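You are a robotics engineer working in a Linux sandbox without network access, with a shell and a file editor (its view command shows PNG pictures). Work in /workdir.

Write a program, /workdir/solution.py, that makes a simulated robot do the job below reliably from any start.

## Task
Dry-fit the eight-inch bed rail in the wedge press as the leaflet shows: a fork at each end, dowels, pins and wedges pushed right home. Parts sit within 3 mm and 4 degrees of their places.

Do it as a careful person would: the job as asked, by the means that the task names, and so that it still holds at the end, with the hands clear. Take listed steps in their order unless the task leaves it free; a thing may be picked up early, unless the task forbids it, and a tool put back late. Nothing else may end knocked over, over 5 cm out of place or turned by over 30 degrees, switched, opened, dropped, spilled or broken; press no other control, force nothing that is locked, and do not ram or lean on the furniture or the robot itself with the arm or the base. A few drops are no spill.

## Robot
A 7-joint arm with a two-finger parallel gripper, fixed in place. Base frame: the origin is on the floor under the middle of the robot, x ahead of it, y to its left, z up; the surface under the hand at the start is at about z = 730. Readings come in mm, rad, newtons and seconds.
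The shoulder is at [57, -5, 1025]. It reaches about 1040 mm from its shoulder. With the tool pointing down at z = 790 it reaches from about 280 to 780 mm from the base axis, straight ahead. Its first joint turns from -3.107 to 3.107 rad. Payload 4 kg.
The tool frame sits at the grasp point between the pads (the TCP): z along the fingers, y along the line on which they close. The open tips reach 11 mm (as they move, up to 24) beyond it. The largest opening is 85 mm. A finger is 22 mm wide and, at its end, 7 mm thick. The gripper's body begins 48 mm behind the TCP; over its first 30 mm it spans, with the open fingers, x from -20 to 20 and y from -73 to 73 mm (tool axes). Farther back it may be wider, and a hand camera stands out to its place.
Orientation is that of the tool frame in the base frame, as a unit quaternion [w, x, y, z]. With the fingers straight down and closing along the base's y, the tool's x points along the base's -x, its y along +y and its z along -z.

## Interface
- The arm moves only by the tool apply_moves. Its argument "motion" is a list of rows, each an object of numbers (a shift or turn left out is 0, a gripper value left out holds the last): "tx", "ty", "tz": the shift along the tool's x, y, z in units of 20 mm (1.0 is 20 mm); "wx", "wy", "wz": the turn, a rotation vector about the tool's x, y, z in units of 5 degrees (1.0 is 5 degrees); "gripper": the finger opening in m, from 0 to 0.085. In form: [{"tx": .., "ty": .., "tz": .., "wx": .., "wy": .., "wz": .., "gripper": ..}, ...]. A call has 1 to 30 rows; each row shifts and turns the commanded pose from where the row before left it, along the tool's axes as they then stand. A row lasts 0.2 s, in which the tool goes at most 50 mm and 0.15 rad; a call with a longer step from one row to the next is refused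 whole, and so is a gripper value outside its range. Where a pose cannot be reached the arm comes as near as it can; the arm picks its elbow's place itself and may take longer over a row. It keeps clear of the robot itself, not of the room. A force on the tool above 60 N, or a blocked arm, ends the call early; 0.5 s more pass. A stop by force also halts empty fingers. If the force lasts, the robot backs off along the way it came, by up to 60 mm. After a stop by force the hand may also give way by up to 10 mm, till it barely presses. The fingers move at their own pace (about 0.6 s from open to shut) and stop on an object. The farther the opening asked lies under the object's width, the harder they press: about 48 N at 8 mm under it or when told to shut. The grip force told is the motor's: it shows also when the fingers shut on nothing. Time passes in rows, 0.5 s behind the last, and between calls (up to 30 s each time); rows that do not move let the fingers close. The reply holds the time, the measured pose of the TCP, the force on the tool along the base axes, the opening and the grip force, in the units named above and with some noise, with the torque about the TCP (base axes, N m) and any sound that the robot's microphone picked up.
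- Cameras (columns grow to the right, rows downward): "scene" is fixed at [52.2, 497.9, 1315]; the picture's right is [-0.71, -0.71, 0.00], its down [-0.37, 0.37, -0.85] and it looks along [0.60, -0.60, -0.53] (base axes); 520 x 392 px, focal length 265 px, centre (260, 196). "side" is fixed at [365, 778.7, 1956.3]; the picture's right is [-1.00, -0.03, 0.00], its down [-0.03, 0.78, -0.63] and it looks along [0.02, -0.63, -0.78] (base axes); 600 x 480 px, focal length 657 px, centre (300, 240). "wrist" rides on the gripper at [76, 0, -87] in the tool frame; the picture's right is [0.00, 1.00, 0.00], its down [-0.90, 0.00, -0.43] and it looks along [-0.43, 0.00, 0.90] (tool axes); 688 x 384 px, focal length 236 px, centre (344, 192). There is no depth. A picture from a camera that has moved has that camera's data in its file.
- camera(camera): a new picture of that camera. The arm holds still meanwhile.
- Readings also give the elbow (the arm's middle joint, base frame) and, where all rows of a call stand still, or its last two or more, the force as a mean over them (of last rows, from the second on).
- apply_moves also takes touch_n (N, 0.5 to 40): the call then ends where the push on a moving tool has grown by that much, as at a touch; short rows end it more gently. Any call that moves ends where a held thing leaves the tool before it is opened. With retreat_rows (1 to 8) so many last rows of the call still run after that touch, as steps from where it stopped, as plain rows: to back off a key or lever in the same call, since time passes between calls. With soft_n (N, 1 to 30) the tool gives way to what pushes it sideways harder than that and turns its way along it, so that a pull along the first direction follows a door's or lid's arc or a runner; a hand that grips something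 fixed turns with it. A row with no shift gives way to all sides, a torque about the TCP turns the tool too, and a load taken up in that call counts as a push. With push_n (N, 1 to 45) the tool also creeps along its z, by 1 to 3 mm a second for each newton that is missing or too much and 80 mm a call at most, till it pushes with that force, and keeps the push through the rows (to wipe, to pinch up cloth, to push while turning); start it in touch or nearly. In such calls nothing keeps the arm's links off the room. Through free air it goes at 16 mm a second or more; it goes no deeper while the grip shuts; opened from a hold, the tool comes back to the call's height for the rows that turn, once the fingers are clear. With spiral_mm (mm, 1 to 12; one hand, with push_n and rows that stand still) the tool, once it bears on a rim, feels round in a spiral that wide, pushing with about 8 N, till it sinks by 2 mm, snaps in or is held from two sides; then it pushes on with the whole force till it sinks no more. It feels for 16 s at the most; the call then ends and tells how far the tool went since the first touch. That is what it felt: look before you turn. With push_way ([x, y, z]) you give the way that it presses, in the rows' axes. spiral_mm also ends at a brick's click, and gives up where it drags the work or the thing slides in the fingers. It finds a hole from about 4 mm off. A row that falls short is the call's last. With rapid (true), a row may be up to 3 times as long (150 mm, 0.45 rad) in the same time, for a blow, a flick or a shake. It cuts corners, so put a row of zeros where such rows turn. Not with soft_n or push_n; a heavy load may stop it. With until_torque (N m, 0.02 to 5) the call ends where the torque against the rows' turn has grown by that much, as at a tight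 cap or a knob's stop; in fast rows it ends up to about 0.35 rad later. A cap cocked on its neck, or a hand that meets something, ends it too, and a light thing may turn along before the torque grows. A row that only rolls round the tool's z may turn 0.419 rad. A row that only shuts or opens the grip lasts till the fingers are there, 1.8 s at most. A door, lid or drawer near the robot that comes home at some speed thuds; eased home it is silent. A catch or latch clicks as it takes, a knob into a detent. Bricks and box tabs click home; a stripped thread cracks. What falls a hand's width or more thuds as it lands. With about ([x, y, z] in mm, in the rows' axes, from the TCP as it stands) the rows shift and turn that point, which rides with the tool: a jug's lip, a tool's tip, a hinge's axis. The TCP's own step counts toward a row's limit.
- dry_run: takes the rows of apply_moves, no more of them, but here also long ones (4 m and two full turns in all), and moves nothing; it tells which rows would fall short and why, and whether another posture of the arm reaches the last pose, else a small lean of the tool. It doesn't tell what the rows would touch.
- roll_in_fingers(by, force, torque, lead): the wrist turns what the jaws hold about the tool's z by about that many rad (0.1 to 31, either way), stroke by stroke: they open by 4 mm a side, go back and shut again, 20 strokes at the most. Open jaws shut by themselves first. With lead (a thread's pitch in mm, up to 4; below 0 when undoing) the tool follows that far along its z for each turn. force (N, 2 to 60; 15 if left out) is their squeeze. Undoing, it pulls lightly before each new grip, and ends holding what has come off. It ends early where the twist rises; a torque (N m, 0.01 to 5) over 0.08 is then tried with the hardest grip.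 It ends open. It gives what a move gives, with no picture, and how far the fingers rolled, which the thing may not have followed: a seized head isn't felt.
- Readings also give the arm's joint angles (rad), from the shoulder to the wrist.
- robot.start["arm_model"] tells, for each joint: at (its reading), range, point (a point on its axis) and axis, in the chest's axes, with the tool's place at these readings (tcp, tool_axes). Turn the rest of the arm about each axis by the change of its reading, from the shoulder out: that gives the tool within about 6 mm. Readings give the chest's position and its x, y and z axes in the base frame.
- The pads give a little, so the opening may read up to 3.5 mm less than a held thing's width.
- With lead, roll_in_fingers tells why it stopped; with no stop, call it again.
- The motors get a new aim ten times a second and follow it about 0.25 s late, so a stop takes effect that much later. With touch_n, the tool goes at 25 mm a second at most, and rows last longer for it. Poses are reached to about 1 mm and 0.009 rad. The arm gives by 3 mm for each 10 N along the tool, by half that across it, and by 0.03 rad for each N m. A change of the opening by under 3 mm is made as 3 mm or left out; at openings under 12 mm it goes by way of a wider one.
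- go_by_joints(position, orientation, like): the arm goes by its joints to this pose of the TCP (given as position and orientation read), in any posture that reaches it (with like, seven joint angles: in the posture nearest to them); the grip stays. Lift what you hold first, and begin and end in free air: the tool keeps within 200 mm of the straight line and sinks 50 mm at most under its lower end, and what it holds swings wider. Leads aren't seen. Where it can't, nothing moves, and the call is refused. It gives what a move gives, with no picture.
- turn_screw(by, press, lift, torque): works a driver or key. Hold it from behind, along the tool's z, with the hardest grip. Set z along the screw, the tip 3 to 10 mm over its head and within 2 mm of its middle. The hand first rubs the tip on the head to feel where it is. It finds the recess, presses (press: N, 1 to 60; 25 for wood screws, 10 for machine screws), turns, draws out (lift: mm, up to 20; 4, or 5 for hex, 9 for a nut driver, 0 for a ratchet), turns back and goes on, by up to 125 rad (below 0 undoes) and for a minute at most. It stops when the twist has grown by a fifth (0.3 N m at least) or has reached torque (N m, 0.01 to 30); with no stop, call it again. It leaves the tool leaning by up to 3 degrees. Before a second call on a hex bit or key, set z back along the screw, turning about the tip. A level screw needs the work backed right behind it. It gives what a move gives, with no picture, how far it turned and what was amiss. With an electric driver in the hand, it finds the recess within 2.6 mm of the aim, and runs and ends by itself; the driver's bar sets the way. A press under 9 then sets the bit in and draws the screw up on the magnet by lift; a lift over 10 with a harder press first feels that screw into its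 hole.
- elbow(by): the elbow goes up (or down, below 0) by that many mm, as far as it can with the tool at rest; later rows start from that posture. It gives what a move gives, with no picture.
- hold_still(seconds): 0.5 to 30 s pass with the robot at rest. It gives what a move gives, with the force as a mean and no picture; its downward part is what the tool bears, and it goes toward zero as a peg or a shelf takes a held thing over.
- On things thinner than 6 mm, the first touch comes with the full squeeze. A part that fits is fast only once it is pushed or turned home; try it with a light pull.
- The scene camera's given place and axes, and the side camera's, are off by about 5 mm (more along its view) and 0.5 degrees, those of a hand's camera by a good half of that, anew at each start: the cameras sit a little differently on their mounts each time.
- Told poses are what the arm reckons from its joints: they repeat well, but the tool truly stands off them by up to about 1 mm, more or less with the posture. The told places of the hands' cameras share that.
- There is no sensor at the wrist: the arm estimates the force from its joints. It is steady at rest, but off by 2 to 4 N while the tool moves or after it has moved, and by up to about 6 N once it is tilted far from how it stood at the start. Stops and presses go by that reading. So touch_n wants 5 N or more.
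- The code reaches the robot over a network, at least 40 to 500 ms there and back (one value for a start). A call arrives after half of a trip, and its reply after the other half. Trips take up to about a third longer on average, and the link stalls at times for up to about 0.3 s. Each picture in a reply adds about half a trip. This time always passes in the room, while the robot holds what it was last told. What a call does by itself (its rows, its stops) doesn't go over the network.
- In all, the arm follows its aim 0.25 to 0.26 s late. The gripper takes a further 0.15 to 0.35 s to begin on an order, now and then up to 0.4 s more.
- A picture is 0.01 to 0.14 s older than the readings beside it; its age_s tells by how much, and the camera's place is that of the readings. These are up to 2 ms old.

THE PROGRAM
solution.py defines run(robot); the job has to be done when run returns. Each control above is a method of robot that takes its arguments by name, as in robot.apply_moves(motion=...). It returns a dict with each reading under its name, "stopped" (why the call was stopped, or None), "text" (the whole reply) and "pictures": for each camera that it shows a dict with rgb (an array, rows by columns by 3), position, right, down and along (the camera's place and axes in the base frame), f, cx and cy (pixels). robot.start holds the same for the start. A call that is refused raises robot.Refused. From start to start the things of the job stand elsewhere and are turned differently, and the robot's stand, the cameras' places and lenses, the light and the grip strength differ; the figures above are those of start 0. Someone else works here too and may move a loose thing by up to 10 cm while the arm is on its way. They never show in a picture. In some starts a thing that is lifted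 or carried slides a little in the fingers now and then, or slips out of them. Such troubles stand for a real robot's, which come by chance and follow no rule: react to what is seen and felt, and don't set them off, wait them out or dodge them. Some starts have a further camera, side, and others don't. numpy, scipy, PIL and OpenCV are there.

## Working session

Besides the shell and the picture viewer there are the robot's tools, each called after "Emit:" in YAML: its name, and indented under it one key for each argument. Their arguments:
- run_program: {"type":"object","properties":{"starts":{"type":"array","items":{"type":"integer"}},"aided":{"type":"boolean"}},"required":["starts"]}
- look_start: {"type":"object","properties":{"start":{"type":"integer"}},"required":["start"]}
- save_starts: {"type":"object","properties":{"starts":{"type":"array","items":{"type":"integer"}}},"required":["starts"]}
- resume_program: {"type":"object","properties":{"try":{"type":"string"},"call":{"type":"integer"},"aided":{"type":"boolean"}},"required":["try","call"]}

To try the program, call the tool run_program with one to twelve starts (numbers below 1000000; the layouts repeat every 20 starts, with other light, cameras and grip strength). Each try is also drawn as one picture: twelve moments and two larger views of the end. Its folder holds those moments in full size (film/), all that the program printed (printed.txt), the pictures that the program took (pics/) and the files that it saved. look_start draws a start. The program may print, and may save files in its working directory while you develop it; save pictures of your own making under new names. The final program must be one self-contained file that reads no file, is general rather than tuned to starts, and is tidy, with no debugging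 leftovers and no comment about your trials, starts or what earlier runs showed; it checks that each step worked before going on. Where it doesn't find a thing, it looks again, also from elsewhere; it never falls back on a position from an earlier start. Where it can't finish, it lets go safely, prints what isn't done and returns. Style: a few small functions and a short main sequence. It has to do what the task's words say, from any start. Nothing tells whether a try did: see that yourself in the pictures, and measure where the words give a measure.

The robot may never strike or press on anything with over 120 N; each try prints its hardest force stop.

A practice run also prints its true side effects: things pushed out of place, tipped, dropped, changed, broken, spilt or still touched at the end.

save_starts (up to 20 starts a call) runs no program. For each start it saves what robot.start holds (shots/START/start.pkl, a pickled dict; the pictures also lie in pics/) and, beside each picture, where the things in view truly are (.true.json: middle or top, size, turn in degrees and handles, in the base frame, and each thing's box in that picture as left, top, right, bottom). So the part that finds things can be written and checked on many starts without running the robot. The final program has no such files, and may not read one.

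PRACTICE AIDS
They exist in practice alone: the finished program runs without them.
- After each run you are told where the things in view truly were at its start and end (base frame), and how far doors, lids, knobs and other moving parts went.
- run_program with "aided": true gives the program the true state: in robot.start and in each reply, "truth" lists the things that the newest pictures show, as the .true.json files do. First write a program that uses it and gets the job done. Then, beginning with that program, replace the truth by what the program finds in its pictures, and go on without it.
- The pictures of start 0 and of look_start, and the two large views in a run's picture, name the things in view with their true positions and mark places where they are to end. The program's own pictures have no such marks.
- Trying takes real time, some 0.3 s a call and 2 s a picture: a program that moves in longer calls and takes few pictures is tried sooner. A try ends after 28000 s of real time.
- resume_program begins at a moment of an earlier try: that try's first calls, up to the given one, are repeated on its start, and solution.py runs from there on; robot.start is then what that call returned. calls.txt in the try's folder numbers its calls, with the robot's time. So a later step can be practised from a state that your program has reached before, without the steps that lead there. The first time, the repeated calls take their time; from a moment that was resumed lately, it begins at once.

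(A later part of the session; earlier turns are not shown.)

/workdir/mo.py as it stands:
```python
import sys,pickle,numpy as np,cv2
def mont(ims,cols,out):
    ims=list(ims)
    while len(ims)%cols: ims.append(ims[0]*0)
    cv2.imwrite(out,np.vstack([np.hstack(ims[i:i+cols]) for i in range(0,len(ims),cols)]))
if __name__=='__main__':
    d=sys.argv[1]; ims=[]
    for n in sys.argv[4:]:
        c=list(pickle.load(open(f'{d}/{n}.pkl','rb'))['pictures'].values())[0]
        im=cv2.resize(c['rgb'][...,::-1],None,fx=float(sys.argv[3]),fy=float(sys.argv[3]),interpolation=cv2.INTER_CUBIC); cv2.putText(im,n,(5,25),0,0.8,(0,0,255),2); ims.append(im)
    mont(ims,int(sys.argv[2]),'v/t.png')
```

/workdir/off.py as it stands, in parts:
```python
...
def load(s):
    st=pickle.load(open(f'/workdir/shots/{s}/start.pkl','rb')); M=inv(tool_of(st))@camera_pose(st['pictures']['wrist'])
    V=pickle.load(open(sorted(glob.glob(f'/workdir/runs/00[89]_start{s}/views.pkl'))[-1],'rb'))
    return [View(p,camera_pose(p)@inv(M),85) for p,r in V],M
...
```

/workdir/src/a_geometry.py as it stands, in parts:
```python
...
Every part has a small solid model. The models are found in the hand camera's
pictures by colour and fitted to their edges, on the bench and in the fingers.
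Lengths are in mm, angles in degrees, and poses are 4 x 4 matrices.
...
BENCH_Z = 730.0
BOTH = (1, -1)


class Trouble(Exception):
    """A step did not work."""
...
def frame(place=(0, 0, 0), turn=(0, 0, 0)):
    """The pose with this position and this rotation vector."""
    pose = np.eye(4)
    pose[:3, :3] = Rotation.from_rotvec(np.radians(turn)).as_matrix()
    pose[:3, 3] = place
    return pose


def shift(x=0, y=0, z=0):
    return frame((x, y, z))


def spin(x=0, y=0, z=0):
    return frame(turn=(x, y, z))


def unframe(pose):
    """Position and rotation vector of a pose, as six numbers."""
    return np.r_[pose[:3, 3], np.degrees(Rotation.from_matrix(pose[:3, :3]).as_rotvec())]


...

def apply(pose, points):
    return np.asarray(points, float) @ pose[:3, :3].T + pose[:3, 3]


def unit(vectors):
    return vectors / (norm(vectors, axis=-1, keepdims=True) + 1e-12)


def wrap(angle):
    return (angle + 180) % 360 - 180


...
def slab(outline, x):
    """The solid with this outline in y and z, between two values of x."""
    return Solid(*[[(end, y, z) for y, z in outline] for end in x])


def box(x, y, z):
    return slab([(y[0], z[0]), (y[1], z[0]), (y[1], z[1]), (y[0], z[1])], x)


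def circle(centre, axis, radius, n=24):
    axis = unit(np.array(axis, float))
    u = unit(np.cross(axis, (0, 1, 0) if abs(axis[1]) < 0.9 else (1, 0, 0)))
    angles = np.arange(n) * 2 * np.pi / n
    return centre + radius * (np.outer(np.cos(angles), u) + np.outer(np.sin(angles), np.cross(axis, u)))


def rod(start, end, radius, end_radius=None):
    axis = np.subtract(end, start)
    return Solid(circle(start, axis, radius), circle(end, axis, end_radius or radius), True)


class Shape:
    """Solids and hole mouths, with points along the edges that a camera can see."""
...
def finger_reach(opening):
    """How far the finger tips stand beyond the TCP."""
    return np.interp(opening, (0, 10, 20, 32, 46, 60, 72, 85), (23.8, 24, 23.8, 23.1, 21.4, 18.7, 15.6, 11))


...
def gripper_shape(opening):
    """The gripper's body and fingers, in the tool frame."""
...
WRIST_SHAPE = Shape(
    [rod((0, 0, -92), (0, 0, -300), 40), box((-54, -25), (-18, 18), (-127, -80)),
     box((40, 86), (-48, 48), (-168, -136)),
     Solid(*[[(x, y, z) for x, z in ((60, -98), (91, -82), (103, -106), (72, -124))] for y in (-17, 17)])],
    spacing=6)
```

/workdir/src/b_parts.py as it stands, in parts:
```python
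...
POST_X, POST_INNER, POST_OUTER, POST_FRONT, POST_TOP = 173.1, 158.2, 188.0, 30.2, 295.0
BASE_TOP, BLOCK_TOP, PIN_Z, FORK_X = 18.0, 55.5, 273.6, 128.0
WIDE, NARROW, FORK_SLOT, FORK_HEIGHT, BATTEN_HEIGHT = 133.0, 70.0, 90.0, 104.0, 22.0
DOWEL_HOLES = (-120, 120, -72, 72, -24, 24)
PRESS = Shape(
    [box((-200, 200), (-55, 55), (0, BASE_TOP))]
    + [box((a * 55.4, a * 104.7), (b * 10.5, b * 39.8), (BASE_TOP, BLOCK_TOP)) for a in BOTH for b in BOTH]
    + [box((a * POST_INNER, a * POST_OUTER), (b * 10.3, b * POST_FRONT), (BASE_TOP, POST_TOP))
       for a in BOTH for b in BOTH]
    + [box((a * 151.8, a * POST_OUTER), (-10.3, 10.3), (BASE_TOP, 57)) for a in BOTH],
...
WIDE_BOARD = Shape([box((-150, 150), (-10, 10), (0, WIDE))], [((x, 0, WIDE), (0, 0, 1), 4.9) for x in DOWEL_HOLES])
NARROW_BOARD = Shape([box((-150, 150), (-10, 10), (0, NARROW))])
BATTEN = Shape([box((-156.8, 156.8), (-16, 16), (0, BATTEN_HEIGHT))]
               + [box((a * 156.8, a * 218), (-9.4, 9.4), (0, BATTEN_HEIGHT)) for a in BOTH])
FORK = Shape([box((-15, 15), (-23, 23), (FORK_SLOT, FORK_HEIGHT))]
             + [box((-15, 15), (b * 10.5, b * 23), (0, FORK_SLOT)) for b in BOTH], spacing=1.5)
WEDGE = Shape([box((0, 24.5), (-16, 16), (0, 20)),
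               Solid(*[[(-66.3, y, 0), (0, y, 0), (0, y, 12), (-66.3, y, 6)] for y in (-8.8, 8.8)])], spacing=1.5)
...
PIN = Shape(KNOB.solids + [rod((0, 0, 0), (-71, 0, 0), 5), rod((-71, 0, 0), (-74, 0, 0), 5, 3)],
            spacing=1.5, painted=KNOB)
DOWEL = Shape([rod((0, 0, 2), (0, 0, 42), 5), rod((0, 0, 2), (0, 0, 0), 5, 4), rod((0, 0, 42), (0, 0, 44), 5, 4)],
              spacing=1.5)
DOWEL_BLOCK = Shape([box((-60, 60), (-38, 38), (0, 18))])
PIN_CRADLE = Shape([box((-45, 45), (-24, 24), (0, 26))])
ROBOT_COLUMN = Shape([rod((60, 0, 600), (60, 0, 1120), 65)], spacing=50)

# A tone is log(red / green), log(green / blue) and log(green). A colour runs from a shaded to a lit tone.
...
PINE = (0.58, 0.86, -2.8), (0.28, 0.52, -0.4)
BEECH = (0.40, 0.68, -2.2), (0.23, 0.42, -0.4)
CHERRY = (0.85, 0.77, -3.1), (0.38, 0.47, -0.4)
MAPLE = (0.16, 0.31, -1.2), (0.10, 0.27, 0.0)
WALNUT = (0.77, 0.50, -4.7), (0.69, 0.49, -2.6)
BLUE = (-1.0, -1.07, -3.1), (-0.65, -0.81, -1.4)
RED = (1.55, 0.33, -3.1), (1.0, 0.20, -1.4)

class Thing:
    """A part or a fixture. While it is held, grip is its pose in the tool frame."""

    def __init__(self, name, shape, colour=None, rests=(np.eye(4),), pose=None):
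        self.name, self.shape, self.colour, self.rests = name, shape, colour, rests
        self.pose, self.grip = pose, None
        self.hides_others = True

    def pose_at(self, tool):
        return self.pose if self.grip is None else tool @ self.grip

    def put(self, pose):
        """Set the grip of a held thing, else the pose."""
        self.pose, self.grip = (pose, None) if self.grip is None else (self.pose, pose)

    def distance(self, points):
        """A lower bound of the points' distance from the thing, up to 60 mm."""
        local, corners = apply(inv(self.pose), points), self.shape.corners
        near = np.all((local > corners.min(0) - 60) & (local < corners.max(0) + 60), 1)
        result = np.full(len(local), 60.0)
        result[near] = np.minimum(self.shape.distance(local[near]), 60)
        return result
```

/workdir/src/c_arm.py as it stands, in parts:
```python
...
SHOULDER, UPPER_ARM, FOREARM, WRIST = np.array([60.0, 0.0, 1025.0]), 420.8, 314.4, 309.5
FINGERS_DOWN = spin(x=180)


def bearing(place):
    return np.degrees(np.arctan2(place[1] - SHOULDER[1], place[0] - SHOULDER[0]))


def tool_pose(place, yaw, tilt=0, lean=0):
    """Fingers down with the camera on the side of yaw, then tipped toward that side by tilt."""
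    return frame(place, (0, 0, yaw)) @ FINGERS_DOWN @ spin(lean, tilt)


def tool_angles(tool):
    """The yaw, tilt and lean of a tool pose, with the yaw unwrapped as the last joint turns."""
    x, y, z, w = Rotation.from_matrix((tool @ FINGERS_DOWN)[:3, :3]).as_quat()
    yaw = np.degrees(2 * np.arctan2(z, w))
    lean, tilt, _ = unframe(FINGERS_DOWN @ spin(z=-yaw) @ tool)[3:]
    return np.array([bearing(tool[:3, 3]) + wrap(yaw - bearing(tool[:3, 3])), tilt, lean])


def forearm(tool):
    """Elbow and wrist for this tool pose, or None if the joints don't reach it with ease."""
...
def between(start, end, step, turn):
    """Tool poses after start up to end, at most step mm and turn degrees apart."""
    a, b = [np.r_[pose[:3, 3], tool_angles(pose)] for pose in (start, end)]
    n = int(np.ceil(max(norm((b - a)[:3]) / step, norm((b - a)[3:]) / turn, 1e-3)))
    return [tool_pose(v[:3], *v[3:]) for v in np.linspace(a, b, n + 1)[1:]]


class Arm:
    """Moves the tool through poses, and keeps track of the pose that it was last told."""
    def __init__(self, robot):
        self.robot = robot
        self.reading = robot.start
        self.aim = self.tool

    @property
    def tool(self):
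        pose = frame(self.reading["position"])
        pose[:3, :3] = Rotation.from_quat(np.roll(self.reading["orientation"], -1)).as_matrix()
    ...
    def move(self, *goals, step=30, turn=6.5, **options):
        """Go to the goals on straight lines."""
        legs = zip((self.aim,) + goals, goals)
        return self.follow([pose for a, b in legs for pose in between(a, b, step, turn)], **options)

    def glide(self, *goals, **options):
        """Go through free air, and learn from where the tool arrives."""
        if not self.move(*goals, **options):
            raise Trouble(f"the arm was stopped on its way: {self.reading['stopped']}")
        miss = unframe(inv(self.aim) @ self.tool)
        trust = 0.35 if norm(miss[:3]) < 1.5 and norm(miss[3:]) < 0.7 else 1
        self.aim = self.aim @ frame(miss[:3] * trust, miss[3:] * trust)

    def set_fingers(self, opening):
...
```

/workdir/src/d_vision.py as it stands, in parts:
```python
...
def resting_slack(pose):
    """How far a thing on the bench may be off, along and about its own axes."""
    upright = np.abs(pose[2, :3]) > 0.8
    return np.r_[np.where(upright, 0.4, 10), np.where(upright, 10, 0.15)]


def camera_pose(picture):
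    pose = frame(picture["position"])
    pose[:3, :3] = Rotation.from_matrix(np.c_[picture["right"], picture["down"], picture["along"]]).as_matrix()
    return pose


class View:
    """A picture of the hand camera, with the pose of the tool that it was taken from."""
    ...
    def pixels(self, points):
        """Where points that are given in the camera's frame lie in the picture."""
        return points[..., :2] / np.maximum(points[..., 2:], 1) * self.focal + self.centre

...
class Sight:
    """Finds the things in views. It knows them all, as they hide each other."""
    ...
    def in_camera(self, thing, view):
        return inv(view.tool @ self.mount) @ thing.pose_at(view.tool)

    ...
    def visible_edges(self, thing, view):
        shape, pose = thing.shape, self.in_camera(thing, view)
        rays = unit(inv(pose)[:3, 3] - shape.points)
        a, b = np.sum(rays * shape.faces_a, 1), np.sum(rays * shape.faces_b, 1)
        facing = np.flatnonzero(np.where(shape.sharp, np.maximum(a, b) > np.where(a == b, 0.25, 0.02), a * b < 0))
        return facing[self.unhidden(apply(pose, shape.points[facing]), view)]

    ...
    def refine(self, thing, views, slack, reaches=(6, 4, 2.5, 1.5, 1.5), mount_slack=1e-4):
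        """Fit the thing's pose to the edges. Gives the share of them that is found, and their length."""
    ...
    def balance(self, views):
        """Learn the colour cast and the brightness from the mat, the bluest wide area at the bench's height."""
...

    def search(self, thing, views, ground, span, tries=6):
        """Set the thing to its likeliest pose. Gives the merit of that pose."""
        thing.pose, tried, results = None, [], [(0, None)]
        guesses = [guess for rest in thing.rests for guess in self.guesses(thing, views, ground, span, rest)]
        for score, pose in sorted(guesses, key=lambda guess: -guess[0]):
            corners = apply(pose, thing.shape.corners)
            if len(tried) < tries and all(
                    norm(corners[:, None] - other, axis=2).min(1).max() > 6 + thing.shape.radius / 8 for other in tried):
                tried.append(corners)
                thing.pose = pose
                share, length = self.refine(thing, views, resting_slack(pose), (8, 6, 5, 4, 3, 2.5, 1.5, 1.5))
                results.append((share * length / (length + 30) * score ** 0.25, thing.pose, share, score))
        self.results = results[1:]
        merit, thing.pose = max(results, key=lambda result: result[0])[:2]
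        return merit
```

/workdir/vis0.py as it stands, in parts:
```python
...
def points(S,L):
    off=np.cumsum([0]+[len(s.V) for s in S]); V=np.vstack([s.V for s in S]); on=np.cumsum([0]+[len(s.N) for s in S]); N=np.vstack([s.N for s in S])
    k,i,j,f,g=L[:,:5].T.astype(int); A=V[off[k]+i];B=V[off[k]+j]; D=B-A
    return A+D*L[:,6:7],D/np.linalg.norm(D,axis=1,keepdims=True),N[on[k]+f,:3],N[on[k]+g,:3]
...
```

```bash
cd /workdir && python - <<'E'
p='/workdir/src/b_parts.py'; s=open(p).read()
s=s.replace("ROBOT_COLUMN = Shape([rod((60, 0, 600), (60, 0, 1120), 65)], spacing=50)\n",'''DOWEL_SEATS = [(x, y, 4) for x in (44, 0, -44) for y in (22, -22)]
LEAFLET = Shape([slab([(0, 1), (-152, 264), (-153, 263.4), (-1, 0.4)], (-212, 212))], spacing=6)
BENCH_AND_WALL = Shape([box((-900, 700), (-250, 220), (-40, 0)), box((-900, 700), (-400, -250), (-40, 900))], spacing=99)
ROBOT_COLUMN = Shape([rod((60, 0, 600), (60, 0, 1120), 60)], spacing=25)
''')
a=s.index('class Thing')
s=s[:a]+'''class Thing:
    """A part or a fixture. While it is held, grip is its pose in the tool frame."""

    def __init__(self, name, shape, colour=None, rests=(np.eye(4),), pose=None):
        self.name, self.shape, self.colour, self.rests = name, shape, colour, rests
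        self.pose, self.grip, self.hides_others = pose, None, True

    def pose_at(self, tool):
        return self.pose if self.grip is None else tool @ self.grip

    def put(self, pose):
        """Set the grip of a held thing, else the pose."""
        self.pose, self.grip = (pose, None) if self.grip is None else (self.pose, pose)

    @property
    def centre(self):
        return apply(self.pose, self.shape.middle)

    def distance(self, points):
        """A lower bound of the nearest point's distance from the thing, up to FAR."""
        local, corners = apply(inv(self.pose), points), self.shape.corners
        near = local[np.all((local > corners.min(0) - FAR) & (local < corners.max(0) + FAR), 1)]
        return min(FAR, self.shape.distance(near).min()) if len(near) else FAR

    def gap(self, other):
        if norm(self.centre - other.centre) > self.shape.radius + other.shape.radius + FAR:
            return FAR
        return min(a.distance(apply(b.pose, b.shape.skin)) for a, b in ((self, other), (other, self)))


class Part(Thing):
    """A loose thing. Each of its holds is a tool pose in its frame, and its turns leave its shape the same."""

    def __init__(self, name, shape, colour, width, pinch, bite, rests=(np.eye(4),), turns=(np.eye(4), spin(z=180))):
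        super().__init__(name, shape, colour, rests)
        self.width, self.turns, self.fitted = width, turns, False
        self.holds = [(abs(tilt), tool_pose(pinch, yaw, tilt) @ shift(z=bite - finger_reach(width)))
                      for tilt in (0, 10, -10, 20, -20, 30, -30) for yaw in (0, 180)]


def make_parts():
    """The loose things by their kind."""
    rolls = [spin(x=angle) for angle in (0, 15, -15)]
    spins = [spin(z=angle) for angle in range(0, 360, 30)]
    return {
        "wide board": [Part("wide board", WIDE_BOARD, CHERRY, 20, (0, 0, WIDE - 17), 17, [shift(z=4)])],
        "narrow board": [Part("narrow board", NARROW_BOARD, CHERRY, 20, (0, 0, NARROW - 17), 17, [shift(z=4)])],
        "batten": [Part("batten", BATTEN, MAPLE, 32, (0, 0, 15), 9)],
        "fork": [Part("fork", FORK, WALNUT, 46, (0, 0, 90), 13) for _ in BOTH],
        "wedge": [Part("wedge", WEDGE, RED, 32, (15, 0, 13), 7, turns=[np.eye(4)]) for _ in BOTH],
        "pin": [Part("pin", PIN, BLUE, 22, (14, 0, 0), 10, [shift(z=25)], rolls) for _ in BOTH],
        "dowel": [Part("dowel", DOWEL, BEECH, 10, (0, 0, 36), 7, [shift(z=4)], spins) for _ in DOWEL_HOLES]}
'''
open(p,'w').write(s)
p='/workdir/src/a_geometry.py'; s=open(p).read()
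s=s.replace("BOTH = (1, -1)\n","BOTH = (1, -1)\nFAR = 30.0\n")
s=s.replace('''def apply(pose, points):''','''def tool_pose(place, yaw, tilt=0, lean=0):
    """Fingers down with the camera on the side of yaw, then tipped toward that side by tilt."""
    return frame(place, (0, 0, yaw)) @ spin(x=180) @ spin(lean, tilt)


def apply(pose, points):''')
open(p,'w').write(s)
p='/workdir/src/c_arm.py'; s=open(p).read()
a=s.index('def tool_pose'); b=s.index('def tool_angles'); s=s[:a]+s[b:]
s=s.replace("FINGERS_DOWN = spin(x=180)\n","").replace("FINGERS_DOWN","spin(x=180)")
s=s.replace('''        self.reading = robot.start
        self.aim = self.tool

    @property
    def tool(self):
''','''        self.reading, self.offset = robot.start, np.eye(4)
        self.aim = self.tool

    @property
    def tool(self):
''').replace('''.as_matrix()
        return pose

    @property
    def opening''','''.as_matrix()
        return self.offset @ pose

    @property
    def opening''')
a=s.index('    def glide(')
s=s[:a]+'''    def glide(self, *goals, **options):
        """Go through free air."""
        if not self.move(*goals, **options):
            raise Trouble(f"the arm was stopped on its way: {self.reading['stopped']}")

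    def set_fingers(self, opening):
        self.reading = self.robot.apply_moves(motion=[{"gripper": float(np.clip(opening, 0, 85)) / 1000}])
'''
open(p,'w').write(s)
E
cat > src/e_plan.py <<'E'

# ---------------------------------------------------------------- planning

def clearance(obstacles, tool, opening, held=None):
    """The least gap between the obstacles and the hand, the forearm and the held thing."""
    joints = forearm(tool)
    if joints is None:
        return -FAR
    bodies = [Thing("hand", gripper_shape(round(opening)), pose=tool), Thing("wrist", WRIST_SHAPE, pose=tool)]
    if held is not None:
        bodies.append(Thing(held.name, held.shape, pose=held.pose_at(tool)))
    link = np.linspace(*joints, 12)
    gaps = [body.gap(thing) for thing in obstacles for body in bodies]
    return min(gaps + [thing.shape.distance(apply(inv(thing.pose), link)).min() - 50
                       for thing in obstacles if thing.shape in (PRESS, LEAFLET)])


def polar(tool):
    return np.r_[bearing(tool[:3, 3]), norm((tool[:3, 3] - SHOULDER)[:2]), tool[2, 3], tool_angles(tool)]


def from_polar(angle, radius, z, yaw, tilt=0, lean=0):
    return tool_pose(apply(frame((*SHOULDER[:2], z), (0, 0, angle)), (radius, 0, 0)), yaw, tilt, lean)


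def raised(tool, z, upright):
    """The reachable pose at this height that is nearest to being straight over the tool."""
    angle, radius, _, yaw, tilt, lean = polar(tool)
    for r in np.linspace(radius, 430, int(abs(radius - 430) / 15) + 2):
        pose = from_polar(angle, r, z, yaw, *(() if upright else (tilt, lean)))
        if forearm(pose) is not None and forearm(shift(z=8) @ pose) is not None:
            break
    return pose


def arc(start, end):
    """Poses on a way round the robot, without the start."""
    a, b = polar(start), polar(end)
    return [from_polar(*v) for v in np.linspace(a, b, int(abs(b[0] - a[0]) / 15) + 2)[1:]]


def ways(start, goal):
    """Ways from start to goal, as three legs: up, across and down. The lowest come first."""
    yield [], arc(start, goal), []
    for z in np.arange(max(start[2, 3], goal[2, 3]), BENCH_Z + 500, 35):
        for upright in (False, True):
            a, b = raised(start, z, upright), raised(goal, z, upright)
            yield [a], arc(a, b), [goal]


def route(obstacles, start, goal, opening, held=None):
    """Poses that lead the hand clear of the obstacles."""
    def gap(pose):
        return clearance(obstacles, pose, opening, held)

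    def clear(poses, need):
        steps = [p for a, b in zip(poses, poses[1:]) for p in between(a, b, 14, 4)]
        return all(gap(pose) > need for k in (3, 1, 2, 0) for pose in steps[k::4])

    at_start, at_goal = gap(start), gap(goal)
    for margin in (22, 14, 7):
        for up, across, down in ways(start, goal):
            first = (up or [start])[0]
            if (clear([first] + across, margin) and clear([start] + up, min(margin, at_start) - 1)
                    and clear(across[-1:] + down, min(margin, at_goal) - 1)):
                return up + up + across + across[-1:] * len(down) + down
    raise Trouble("there is no clear way for the arm")


def rank_holds(part, seat, obstacles):
    """Ways to hold the part that suit both where it lies and its seat, the best first."""
    def cost(poses, opening):
        gap = min(clearance(obstacles, pose, opening) for pose in poses) if all(map(forearm, poses)) else -FAR
        return 3 * (8 - min(gap, 8)) + abs(wrap(tool_angles(poses[0])[0] - bearing(poses[0][:3, 3]))) / 100 \
            if gap > 1 else np.inf

    ranked = []
    for penalty, hold in part.holds:
        if ranked and penalty * 0.5 > min(ranked)[0]:
            break
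        picks = [cost([tool, tool @ shift(z=-45), tool @ shift(z=-90), shift(z=45) @ tool], part.width + 14)
                 for tool in (part.pose @ turn @ hold for turn in part.turns)]
        places = [cost([pose @ turn @ hold for pose in seat.path()], part.width + 8) for turn in seat.turns]
        total = penalty * 0.5 + min(picks) + min(places)
        if total < np.inf:
            ranked.append((total, len(ranked), hold, part.turns[np.argmin(picks)], seat.turns[np.argmin(places)]))
    return sorted(ranked)
E
cat > src/f_job.py <<'E'

# ---------------------------------------------------------------- the job

class Seat:
    """Where a part belongs on its base, and the shifts from there that lead to it: entry first, mouth last."""

    def __init__(self, kind, base, place, lead, turns=(np.eye(4), spin(z=180))):
        self.kind, self.base, self.place, self.lead, self.turns = kind, base, place, lead, turns
        self.part = None

    def pose(self, away=(0, 0, 0)):
        return self.base.pose @ frame(away) @ self.place

    def path(self):
        return [self.pose(away) for away in self.lead] + [self.pose()]


def make_seats(press, wide):
    """The seats in the order of the leaflet."""
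    fork_z = BASE_TOP + WIDE + NARROW - FORK_SLOT
    batten_z = fork_z + FORK_HEIGHT
    rolls = [spin(x=angle) for angle in (0, 15, -15)]
    return (
        [Seat("wide board", press, shift(z=BASE_TOP), [(0, 66, 62), (0, 0, 62), (0, 0, 44)])]
        + [Seat("dowel", wide, shift(x, 0, WIDE - 22), [(-np.sign(x) * 12, 0, 68), (0, 0, 52), (0, 0, 28)])
           for x in DOWEL_HOLES]
        + [Seat("narrow board", wide, shift(z=WIDE), [(0, 66, 42), (0, 0, 42), (0, 0, 28)])]
        + [Seat("fork", press, shift(a * FORK_X, 0, fork_z), [(-a * 30, 0, 115), (0, 0, 110), (0, 0, 96)]) for a in BOTH]
        + [Seat("batten", press, shift(z=batten_z), [(0, 0, 85), (0, 0, 66)])]
        + [Seat("pin", press, frame((a * POST_X, POST_FRONT, PIN_Z), (0, 0, 90)), [(0, 100, 0), (0, 80, 0)], rolls)
           for a in BOTH]
        + [Seat("wedge", press, frame((a * POST_OUTER, 0, batten_z + BATTEN_HEIGHT), (0, 0, 90 - a * 90)),
                [(a * 92, 0, 22), (a * 74, 0, 2.5)], [np.eye(4)]) for a in BOTH])


class Cell:
    """The robot with what it knows of the bench."""

    def __init__(self, robot):
        self.arm, self.parts = Arm(robot), make_parts()
        self.press, self.leaflet = Thing("press", PRESS, PINE), Thing("leaflet", LEAFLET)
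        self.block, self.cradle = Thing("dowel block", DOWEL_BLOCK, BEECH), Thing("pin cradle", PIN_CRADLE, BEECH)
        self.room = [Thing("robot", ROBOT_COLUMN, pose=np.eye(4))]
        self.loose = [part for parts in self.parts.values() for part in parts]
        self.sight = Sight([self.press, self.leaflet, self.block, self.cradle] + self.loose,
                           inv(self.arm.tool) @ camera_pose(robot.start["pictures"]["wrist"]))
        self.seats = make_seats(self.press, self.parts["wide board"][0])
        self.held, self.sharpness = None, None

    def obstacles(self, *but):
        return [t for t in self.room + self.sight.things if t.pose is not None and t.grip is None and t not in but]

    def look(self):
        """Take a picture, and learn from the press in it where the tool stands."""
        picture = self.arm.robot.camera(camera="wrist")["pictures"]["wrist"]
        told = camera_pose(picture) @ inv(self.sight.told_mount)
        view = View(picture, told, self.arm.opening)
        if self.sharpness is not None:
            known = self.press.pose
            self.sight.refine(self.press, [view], np.array([0.08, 0.08, 0.08, 0.01, 0.01, 0.01]), (3, 2, 1.5))
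            self.arm.offset, self.press.pose = known @ inv(self.press.pose), known
            view.tool = view.hand.pose = self.arm.offset @ told
        self.arm.aim = view.tool
        return view

    def travel(self, goal):
        self.arm.glide(*route(self.obstacles(), self.arm.aim, goal, self.arm.opening, self.held))

    def views_from(self, poses):
        views = []
        for pose in poses:
            self.arm.glide(*arc(self.arm.aim, pose))
            views.append(self.look())
        return views

    def survey(self):
        """Find the press, calibrate the camera on it and find the other things round it."""
        sight, press = self.sight, self.press
        views = self.views_from([from_polar(angle, 380, BENCH_Z + 400, angle - 90, 15) for angle in (-80, -40, 0, 40)])
        sight.balance(views)
        sight.search(press, views, shift(350, -150, BENCH_Z), (450, 600))
        if press.pose[:2, 1] @ (press.centre - SHOULDER)[:2] > 0:
            press.pose = press.pose @ spin(z=180)
        stands = [polar(press.pose @ tool_pose(place, yaw, tilt)) for place, yaw, tilt in (
            ((330, 40, 380), 0, 20), ((130, 0, 370), 0, 0), ((-130, 0, 370), 0, 0), ((0, 60, 370), -90, 0),
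            ((130, 0, 370), 180, 0), ((-130, 0, 370), 180, 20), ((-380, 60, 350), 180, 10))]
        views += self.views_from([from_polar(angle, np.clip(r, 330, 560), *rest) for angle, r, *rest in stands])
        share, _ = sight.refine(press, views, np.array([10, 10, 1, 0.2, 0.2, 5]), (10, 8, 6, 5, 4, 3, 2.5, 1.5, 1.5),
                                np.repeat([3, 0.4], 3))
        if share < 0.5:
            raise Trouble("the press is not found")
        self.sharpness = share
        self.room.append(Thing("bench", BENCH_AND_WALL, pose=press.pose))
        sight.best_of(self.leaflet, views, [press.pose @ shift(x, -80) for x in range(-520, -300, 12)])
        for thing in [self.block, self.cradle] + [part for part in self.loose if part.name != "dowel"]:
            sight.search(thing, views, press.pose @ shift(-50), (600, 300))
            self.block.hides_others = self.cradle.hides_others = False
        for dowel, place in zip(self.parts["dowel"], DOWEL_SEATS):
            dowel.pose = self.block.pose @ frame(place)

    def sees(self, part, views):
        """Refit a part that should lie where it was seen last. Tells whether it does."""
        before = part.pose
        share, length = self.sight.refine(part, views, resting_slack(before) / (1, 1, 2, 1, 1, 1))
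        print("   sees", part.name, round(share, 2), round(length), unframe(inv(before) @ part.pose))
        if share > 0.55 * self.sharpness and length > 20:
            return True
        part.pose = before
        return False

    def find(self, part):
        raise Trouble(f"the {part.name} is not found")

    def take(self, seat):
        """Pick up a part for the seat."""
        arm = self.arm
        part = next(part for part in self.parts[seat.kind] if not part.fitted)
        for _ in range(4):
            ranked = rank_holds(part, seat, self.obstacles(part))
            if not ranked:
                raise Trouble(f"the {part.name} can't be gripped")
            _, _, hold, turn, seat.turn = ranked[0]
            part.pose = planned = part.pose @ turn
            print("  hold", ranked[0][0], tool_angles(part.pose @ hold))
            arm.set_fingers(part.width + 14)
            self.travel(part.pose @ hold @ shift(z=-90))
            views = [self.look()]
            if self.sees(part, views):
                arm.glide(part.pose @ hold @ shift(z=-45))
                views.append(self.look())
                if self.sees(part, views[1:]) and arm.move(part.pose @ hold @ shift(z=-25), part.pose @ hold, touch_n=10):
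                    break
            self.find(part)
        arm.set_fingers(0)
        print("  shut", arm.opening, arm.reading["gripper_force"], arm.force)
        if not -4.5 < arm.opening - part.width < 1.5:
            raise Trouble("no grip")
        grip = unframe(hold @ inv(arm.tool) @ part.pose)
        part.grip, self.held, seat.part = inv(hold) @ frame(grip[:3] * (1, 0, 1), grip[3:] * (0, 1, 0)), part, part
        self.check_grip(self.look())
        arm.glide(shift(z=20) @ arm.aim, step=10)
        arm.glide(shift(z=25) @ arm.aim)
        self.check_grip(self.look())

    def check_grip(self, view):
        part, before = self.held, self.held.grip
        share, length = self.sight.refine(part, [view], np.array([0.15, 0.3, 0.5, 0.02, 0.2, 0.05]))
        print("   grip", round(share, 2), round(length), unframe(inv(before) @ part.grip), self.arm.opening, self.arm.force)

    def fit(self, seat):
        """Bring the held part to its seat and push it home."""
        arm, part = self.arm, self.held

        def tool(away=(0, 0, 0)):
            return seat.pose(away) @ seat.turn @ inv(part.grip)

        self.travel(tool(seat.lead[0]))
        for away in seat.lead[1:] + seat.lead[-1:]:
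            self.check_grip(self.look())
            arm.move(tool(away), touch_n=8)
        way = -unit(np.array(seat.lead[-1], float))
        arm.move(tool(way * 3), touch_n=10)
        print("  in", unframe(inv(seat.pose() @ seat.turn) @ arm.tool @ part.grip), arm.force, arm.reading["stopped"])
        self.check_grip(self.look())
        if abs(apply(inv(seat.base.pose), (arm.tool @ part.grip)[:3, 3]) @ way - seat.place[:3, 3] @ way) > 1.5:
            along = (arm.tool[:3, :3].T @ seat.base.pose[:3, :3] @ way).tolist()
            arm.reading = arm.robot.apply_moves(motion=[{}] * 3, push_n=20, spiral_mm=4, push_way=along)
            print("  spiral", arm.reading["text"][-400:])
            print("  in", unframe(inv(seat.pose() @ seat.turn) @ arm.tool @ part.grip), arm.force)
            arm.move(arm.aim @ shift(*np.multiply(along, -8)))
            self.check_grip(self.look())
        arm.set_fingers(part.width + 8)
        part.pose, part.grip, part.fitted, self.held = seat.pose() @ seat.turn, None, True, None
        arm.aim = arm.tool
        arm.glide(arm.aim @ shift(z=-45))
        share, length = self.sight.refine(part, [self.look()], np.array([2, 1, 1, 0.1, 0.3, 0.3]))
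        print("  seated", round(share, 2), round(length), unframe(inv(seat.pose() @ seat.turn) @ part.pose))
E
python - <<'E'
p='/workdir/src/d_vision.py'; s=open(p).read()
a=s.index('    def search(')
s=s[:a]+'''    def best_of(self, thing, views, poses, weights=None):
        """Fit the thing from each of these poses and keep the best fit. Gives its merit."""
        results = [(0, None)]
        for thing.pose, weight in zip(poses, weights or np.ones(len(poses))):
            share, length = self.refine(thing, views, resting_slack(thing.pose), (8, 6, 5, 4, 3, 2.5, 1.5, 1.5))
            results.append((weight * share * length / (length + 30), thing.pose))
        merit, thing.pose = max(results, key=lambda result: result[0])
        return merit

    def search(self, thing, views, ground, span, tries=6):
        """Set the thing to its likeliest pose on the ground. Gives the merit of that pose."""
        guesses = [guess for rest in thing.rests for guess in self.guesses(thing, views, ground, span, rest)]
        poses, weights, tried = [], [], []
        for score, pose in sorted(guesses, key=lambda guess: -guess[0]):
            corners = apply(pose, thing.shape.corners)
            if len(poses) < tries and all(
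                    norm(corners[:, None] - other, axis=2).min(1).max() > 6 + thing.shape.radius / 8 for other in tried):
                poses, weights, tried = poses + [pose], weights + [score ** 0.25], tried + [corners]
        return self.best_of(thing, views, poses, weights)
'''
open(p,'w').write(s)
E
cat > dev.py <<'E'

import pickle,json,time,os,copy,traceback
np.set_printoptions(precision=2,suppress=True,linewidth=200)
class Tap:
    def __init__(s,robot,n=0): s.r=robot; s.n=n; s.start=robot.start; s.Refused=robot.Refused; s.log=[]
    def __getattr__(s,k):
        f=getattr(s.r,k)
        def g(**a):
            r=f(**a); s.n+=1; s.last=r; return r
        return g
def state(c):
    return dict(mount=c.sight.mount,told=c.sight.told_mount,cast=c.sight.cast,sharp=c.sharpness,aim=c.arm.aim,offset=c.arm.offset,reading={k:v for k,v in c.arm.reading.items() if k!='pictures'},
        things=[{k:v for k,v in t.__dict__.items() if k in('pose','grip','fitted','hides_others','hold','rests')} for t in c.sight.things],
        seats=[(None if s.part is None else c.loose.index(s.part),getattr(s,'turn',None)) for s in c.seats],n=c.arm.robot.n)
def restore(c,d):
    c.sight.mount,c.sight.told_mount,c.sight.cast,c.sharpness,c.arm.aim,c.arm.offset,c.arm.reading=[d[k] for k in('mount','told','cast','sharp','aim','offset','reading')]
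    for t,x in zip(c.sight.things,d['things']): t.__dict__.update(x)
    for s,(i,turn) in zip(c.seats,d['seats']): s.part=None if i is None else c.loose[i]; s.turn=turn
    c.held=next((t for t in c.loose if t.grip is not None),None)
    c.room.append(Thing("bench",BENCH_AND_WALL,pose=c.press.pose))
def mark(c,name):
    pickle.dump(state(c),open(f'state_{name}.pkl','wb')); print(f'== {name} call {c.arm.robot.n} t={c.arm.reading.get("time_s")} cpu={time.process_time():.0f}',flush=True)
_look=Cell.look
def look(c):
    v=_look(c); n=c.arm.robot.n
    pickle.dump((c.arm.robot.last['pictures']['wrist'],v.tool,state(c)),open(f'look_{n:04d}.pkl','wb')); return v
Cell.look=look
def begin(robot,path=None):
    if path is None: return Cell(Tap(robot))
    d=pickle.load(open(path,'rb')); t=Tap(robot,d['n']); t.start=dict(d['reading'],pictures={'wrist':dict(position=(0,0,0),right=(1,0,0),down=(0,1,0),along=(0,0,1))}); c=Cell(t); restore(c,d); return c
E
cat > t1.py <<'E'
def run(robot):
    c=begin(robot); c.survey()
    for i,s in enumerate(c.seats[:3]):
        mark(c,f'{i}'); c.take(s); mark(c,f'{i}h'); c.fit(s)
    mark(c,'3')
E
cat src/*.py dev.py t1.py > solution.py; python -c "import solution"
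```

```text
(no output)
```

Emit:
run_program:
  starts: [0]

```text
start 0: the program ran to its end; ended at 219 s after 104 calls; force stops 0; side effects: rp dowel0 on the floor; picture: runs/010_start0/film.png
truly, at the start (base frame, mm): wide cherry board middle [445.0, 296.0, 805.0], turned 0.0 degrees; narrow cherry board middle [445.0, 224.0, 773.0], turned 0.0 degrees; shouldered batten middle [268.0, -85.0, 741.0], turned -90.0 degrees; walnut fork middle [396.0, -468.0, 782.0], turned 128.0 degrees; steel pin middle [445.0, -344.0, 755.0], turned -90.0 degrees; red wedge middle [371.0, -20.0, 740.0], turned 98.0 degrees; walnut fork middle [484.0, -497.0, 782.0], turned -67.0 degrees; steel pin middle [445.0, -397.0, 755.0], turned -90.0 degrees; red wedge middle [361.0, -191.0, 740.0], turned -109.0 degrees; fluted dowel middle [298.0, -346.0, 756.0], turned -90.0 degrees; fluted dowel middle [298.0, -390.0, 756.0], turned -90.0 degrees; fluted dowel middle [298.0, -434.0, 756.0], turned -90.0 degrees; fluted dowel middle [342.0, -346.0, 756.0], turned -90.0 degrees; fluted dowel middle [342.0, -390.0, 756.0], turned -90.0 degrees; fluted dowel middle [342.0, -434.0, 756.0], turned -90.0 degrees
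truly, at the end (base frame, mm): wide cherry board middle [467.0, -64.0, 815.0], turned -90.0 degrees; narrow cherry board middle [445.0, 224.0, 773.0], turned 0.0 degrees; shouldered batten middle [268.0, -85.0, 741.0], turned -90.0 degrees; walnut fork middle [396.0, -468.0, 782.0], turned 128.0 degrees; steel pin middle [445.0, -344.0, 755.0], turned -90.0 degrees; red wedge middle [371.0, -20.0, 740.0], turned 98.0 degrees; walnut fork middle [484.0, -497.0, 782.0], turned -67.0 degrees; steel pin middle [445.0, -397.0, 755.0], turned -90.0 degrees; red wedge middle [361.0, -191.0, 740.0], turned -109.0 degrees; fluted dowel middle [153.0, 210.0, 5.0], turned 24.0 degrees; fluted dowel middle [298.0, -390.0, 756.0], turned -90.0 degrees; fluted dowel middle [298.0, -434.0, 756.0], turned -90.0 degrees; fluted dowel middle [471.0, -208.0, 886.0], turned 0.0 degrees; fluted dowel middle [342.0, -390.0, 756.0], turned -90.0 degrees; fluted dowel middle [342.0, -434.0, 756.0], turned -90.0 degrees; rail leaflet middle [641.0, -476.0, 863.0], turned -91.0 degrees
  grip 0.63 111 [-0.02 -0.23 -0.01 -0.    0.03  0.  ] 9.1 [ 0.6  0.7 -0.5]
  in [ 0.38  0.6  20.54 -0.   -0.59 -0.14] [-0.1  1.5 -0.6] stopped in row 2: the force on the tool changed by as much as was asked; the commanded pose now lies on the row's line, as far along as the tool got
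   grip 0.47 88 [ 0.03 -0.16 -0.76 -0.    0.02 -0.  ] 9.1 [-0.1  1.5 -0.6]
  spiral -0.162, 1.85, -0.377, 0.956, -1.227]
elbow: [218.0, -47.2, 1412.0]
joints allow a turn about the tool's z of: [2.094, -5.76]
the tool went since the first touch: [-1.5, 3.5, -9.8]
chest position: [-0.1, -0.1, 1024.8]
chest axes: [[1.0, 0.0, 0.0001], [0.0, 1.0, 0.0], [-0.0001, 0.0, 1.0]]
stopped in row 3: it sank and bears again, or is held from two sides; the commanded pose is now the measured one
  in [-4.13 -0.08 10.21  0.79  0.67  0.13] [0.3 1.4 2.3]
   grip 0.41 83 [-0.02  0.06  0.51 -0.   -0.01 -0.  ] 9.1 [ 0.3  1.1 -1.9]
  seated 0.42 69 [-1.01 -3.35  0.47  0.01 -0.01  0.  ]
== 2 call 77 t=160.7 cpu=29
  hold 15.348487446492125 [-30.04 -10.14  -0.05]
   sees dowel 0.69 60 [-1.17 -0.22 -0.    0.    0.    0.12]
   sees dowel 0.75 80 [-0.06 -0.09 -0.01 -0.    0.    8.98]
  shut 9.1 48.1 [ 0.5 -0.1  0.6]
   grip 0.57 64 [-0.    0.24  0.03 -0.    0.   -0.  ] 9.1 [ 0.5 -0.1  0.6]
   grip 0.73 99 [ 0.03 -0.02 -0.15  0.   -0.02  0.  ] 9.1 [ 0.3  1.3 -1.3]
== 2h call 88 t=179.3 cpu=30
   grip 0.47 119 [ 0.03  0.56 -0.58 -0.    0.02 -0.  ] 9.1 [-0.3  1.6 -0.9]
   grip 0.54 112 [-0.    0.13  0.1  -0.   -0.01 -0.  ] 9.1 [ 0.7  2.2 -1.1]
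   grip 0.66 113 [-0.01  0.07  0.12 -0.   -0.01 -0.  ] 9.1 [-1.   1.   0.2]
  in [-0.68 -1.08 17.48 -0.28 -0.15  0.26] [ 0.1  0.6 -0.3] stopped in row 2: the force on the tool changed by as much as was asked; the commanded pose now lies on the row's line, as far along as the tool got
   grip 0.63 95 [ 0.02  0.02 -0.27 -0.    0.01 -0.  ] 9.1 [ 0.1  0.6 -0.3]
  spiral , 7.3]
wrist_torque: [-0.01, 0.01, -0.08]
opening: 9.1
gripper_force: 48.2
joint angles: [-0.642, 0.456, -0.471, 1.742, 0.421, 0.993, 1.543]
elbow: [202.9, -114.0, 1404.0]
joints allow a turn about the tool's z of: [6.109, -2.094]
the tool went since the first touch: [-0.3, -0.4, -3.2]
chest position: [-0.1, 0.0, 1024.8]
chest axes: [[1.0, 0.0, 0.0001], [0.0, 1.0, -0.0001], [-0.0001, 0.0001, 1.0]]
  in [-0.53 -0.43 14.   -0.38 -0.31 -0.87] [0.2 2.5 7.3]
   grip 0.47 99 [-0.02 -0.26  0.35 -0.   -0.02  0.  ] 9.1 [0.6 1.7 0. ]
  seated 0.41 61 [ 0.87 -2.41 -0.02  0.01  0.01  0.  ]
== 3 call 104 t=218.0 cpu=31
```

```bash
cd /workdir && grep -v '^\(wrist\|open\|gripper\|joint\|elbow\|chest\)' runs/010_start0/printed.txt | head -42 | cut -c1-170; cat > sh.py <<'E'
# usage: sh.py run scale cols crop(x0,y0,x1,y1) n...
import glob,pickle,sys
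for f in sorted(glob.glob('/workdir/src/*.py')): exec(open(f).read())
exec(open('/workdir/dev.py').read())
from mo import mont
class R: Refused=Exception; start=dict(position=(0,0,0),orientation=(1,0,0,0),pictures={'wrist':dict(position=(0,0,0),right=(1,0,0),down=(0,1,0),along=(0,0,1))})
def get(run,n):
    p,tool,d=pickle.load(open(glob.glob(f'/workdir/runs/{run}/look_{int(n):04d}.pkl')[0],'rb')); c=Cell(Tap(R)); restore(c,d); return c,View(p,tool,c.arm.opening),p
def draw(c,v,p,sc,crop,dots=True):
    im=cv2.resize(p['rgb'][...,::-1],None,fx=sc,fy=sc,interpolation=cv2.INTER_CUBIC); si=c.sight
    for t in si.things:
        if t.pose is None or not dots: continue
        for q in v.pixels(apply(si.in_camera(t,v),t.shape.points[si.visible_edges(t,v)])): cv2.circle(im,tuple((((q+.5)*sc-.5)*16).astype(int)),9,(0,255,0) if t.grip is None else (255,0,255),-1,cv2.LINE_AA,4)
    return im[int(crop[1]*sc):int(crop[3]*sc),int(crop[0]*sc):int(crop[2]*sc)].copy()
if __name__=='__main__':
    ims=[]
    for n in sys.argv[5:]:
        im=draw(*get(sys.argv[1],n.rstrip('r')),float(sys.argv[2]),eval(sys.argv[4]),n[-1]!='r'); cv2.putText(im,n,(5,25),0,0.8,(0,0,255),2); ims.append(im)
    mont(ims,int(sys.argv[3]),'/workdir/v/t.png')
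E
ls runs/010_start0 | grep look | tr '\n' ' ' | sed 's/look_0*//g;s/.pkl//g'
```

```text
== 0 call 22 t=41.1 cpu=26
  hold 1.16832834733899 [-0.04 -0.07  0.46]
   sees wide board 0.95 854 [-0.42  0.04 -0.25  0.    0.05  0.02]
   sees wide board 0.94 850 [-0.31 -0.01 -0.33  0.    0.13 -0.03]
  shut 19.8 48.2 [-0.3  2.4 -1.8]
   grip 0.84 836 [-0.4   0.41 -0.18 -0.    0.12 -0.06] 19.8 [-0.3  2.4 -1.8]
   grip 0.93 835 [-0.26  0.02  0.01 -0.    0.09 -0.03] 19.8 [ 0.3  0.6 -5.3]
== 0h call 34 t=82.6 cpu=26
   grip 0.82 834 [-0.24  0.01 -0.05  0.    0.07 -0.02] 19.8 [ 0.3  1.9 -4.7]
   grip 0.85 833 [-0.34  0.01 -0.09  0.    0.13  0.02] 19.8 [ 1.4  1.5 -5.9]
   grip 0.85 832 [-0.14 -0.   -0.01  0.    0.05  0.  ] 19.8 [ 0.6 -0.1 -4.2]
  in [-2.2   0.95 30.28  0.15 -0.38  0.1 ] [-0.6  0.9 -3.9] stopped in row 1: the force on the tool changed by as much as was asked; the commanded pose now lies on the ro
   grip 0.65 848 [ 1.08 -0.14  1.68  0.   -1.08 -0.05] 19.8 [-0.6  0.9 -3.9]
  spiral , 0.002, 1.864, 0.059, 0.846, -1.501]
the tool went since the first touch: [0.2, 4.5, -8.0]
stopped in row 3: it sank and bears again, or is held from two sides; the commanded pose is now the measured one
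  in [-3.87  0.54 20.31 -0.26 -3.16  0.05] [ 1.6  0.3 -4.9]
   grip 0.54 845 [ 0.92  0.1   0.73 -0.   -1.   -0.09] 19.8 [-0.8  0.5 -5.7]
  seated 0.5 845 [-7.75  0.44  5.86 -0.01  0.62  0.28]
== 1 call 50 t=109.0 cpu=27
  hold 22.467410001893867 [-60.06 -20.1   -0.12]
   sees dowel 0.69 68 [ 0.08 -0.3  -0.01  0.   -0.   -0.29]
   sees dowel 0.7 89 [-0.29  0.21 -0.01 -0.   -0.    7.95]
  shut 9.1 48.1 [-0.1  1.8 -1.5]
   grip 0.51 58 [-0.01 -0.06  0.23  0.   -0.01 -0.  ] 9.1 [-0.1  1.8 -1.5]
   grip 0.62 105 [-0.02  0.18  0.22  0.   -0.   -0.  ] 9.1 [ 0.6  0.2 -0.1]
== 1h call 61 t=127.7 cpu=28
   grip 0.62 107 [-0.01  0.04  0.02 -0.    0.   -0.  ] 9.1 [ 1.7  2.3 -0.5]
   grip 0.66 107 [-0.01 -0.01  0.06 -0.   -0.   -0.  ] 9.1 [ 0.6  0.5 -0.6]
   grip 0.63 111 [-0.02 -0.23 -0.01 -0.    0.03  0.  ] 9.1 [ 0.6  0.7 -0.5]
  in [ 0.38  0.6  20.54 -0.   -0.59 -0.14] [-0.1  1.5 -0.6] stopped in row 2: the force on the tool changed by as much as was asked; the commanded pose now lies on the ro
   grip 0.47 88 [ 0.03 -0.16 -0.76 -0.    0.02 -0.  ] 9.1 [-0.1  1.5 -0.6]
  spiral -0.162, 1.85, -0.377, 0.956, -1.227]
the tool went since the first touch: [-1.5, 3.5, -9.8]
stopped in row 3: it sank and bears again, or is held from two sides; the commanded pose is now the measured one
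  in [-4.13 -0.08 10.21  0.79  0.67  0.13] [0.3 1.4 2.3]
   grip 0.41 83 [-0.02  0.06  0.51 -0.   -0.01 -0.  ] 9.1 [ 0.3  1.1 -1.9]
  seated 0.42 69 [-1.01 -3.35  0.47  0.01 -0.01  0.  ]
== 2 call 77 t=160.7 cpu=29
  hold 15.348487446492125 [-30.04 -10.14  -0.05]
   sees dowel 0.69 60 [-1.17 -0.22 -0.    0.    0.    0.12]
   sees dowel 0.75 80 [-0.06 -0.09 -0.01 -0.    0.    8.98]
2 4 6 8 10 12 14 16 18 20 22 26 28 31 34 37 39 41 44 47 50 53 55 58 61 64 66 68 71 74 77 80 82 85 88 91 93 95 98 101 104 
```

```bash
cd /workdir && python sh.py 010_start0 2 3 190,0,500,384 28 31 41 44 50 68
```

```text
(no output)
```

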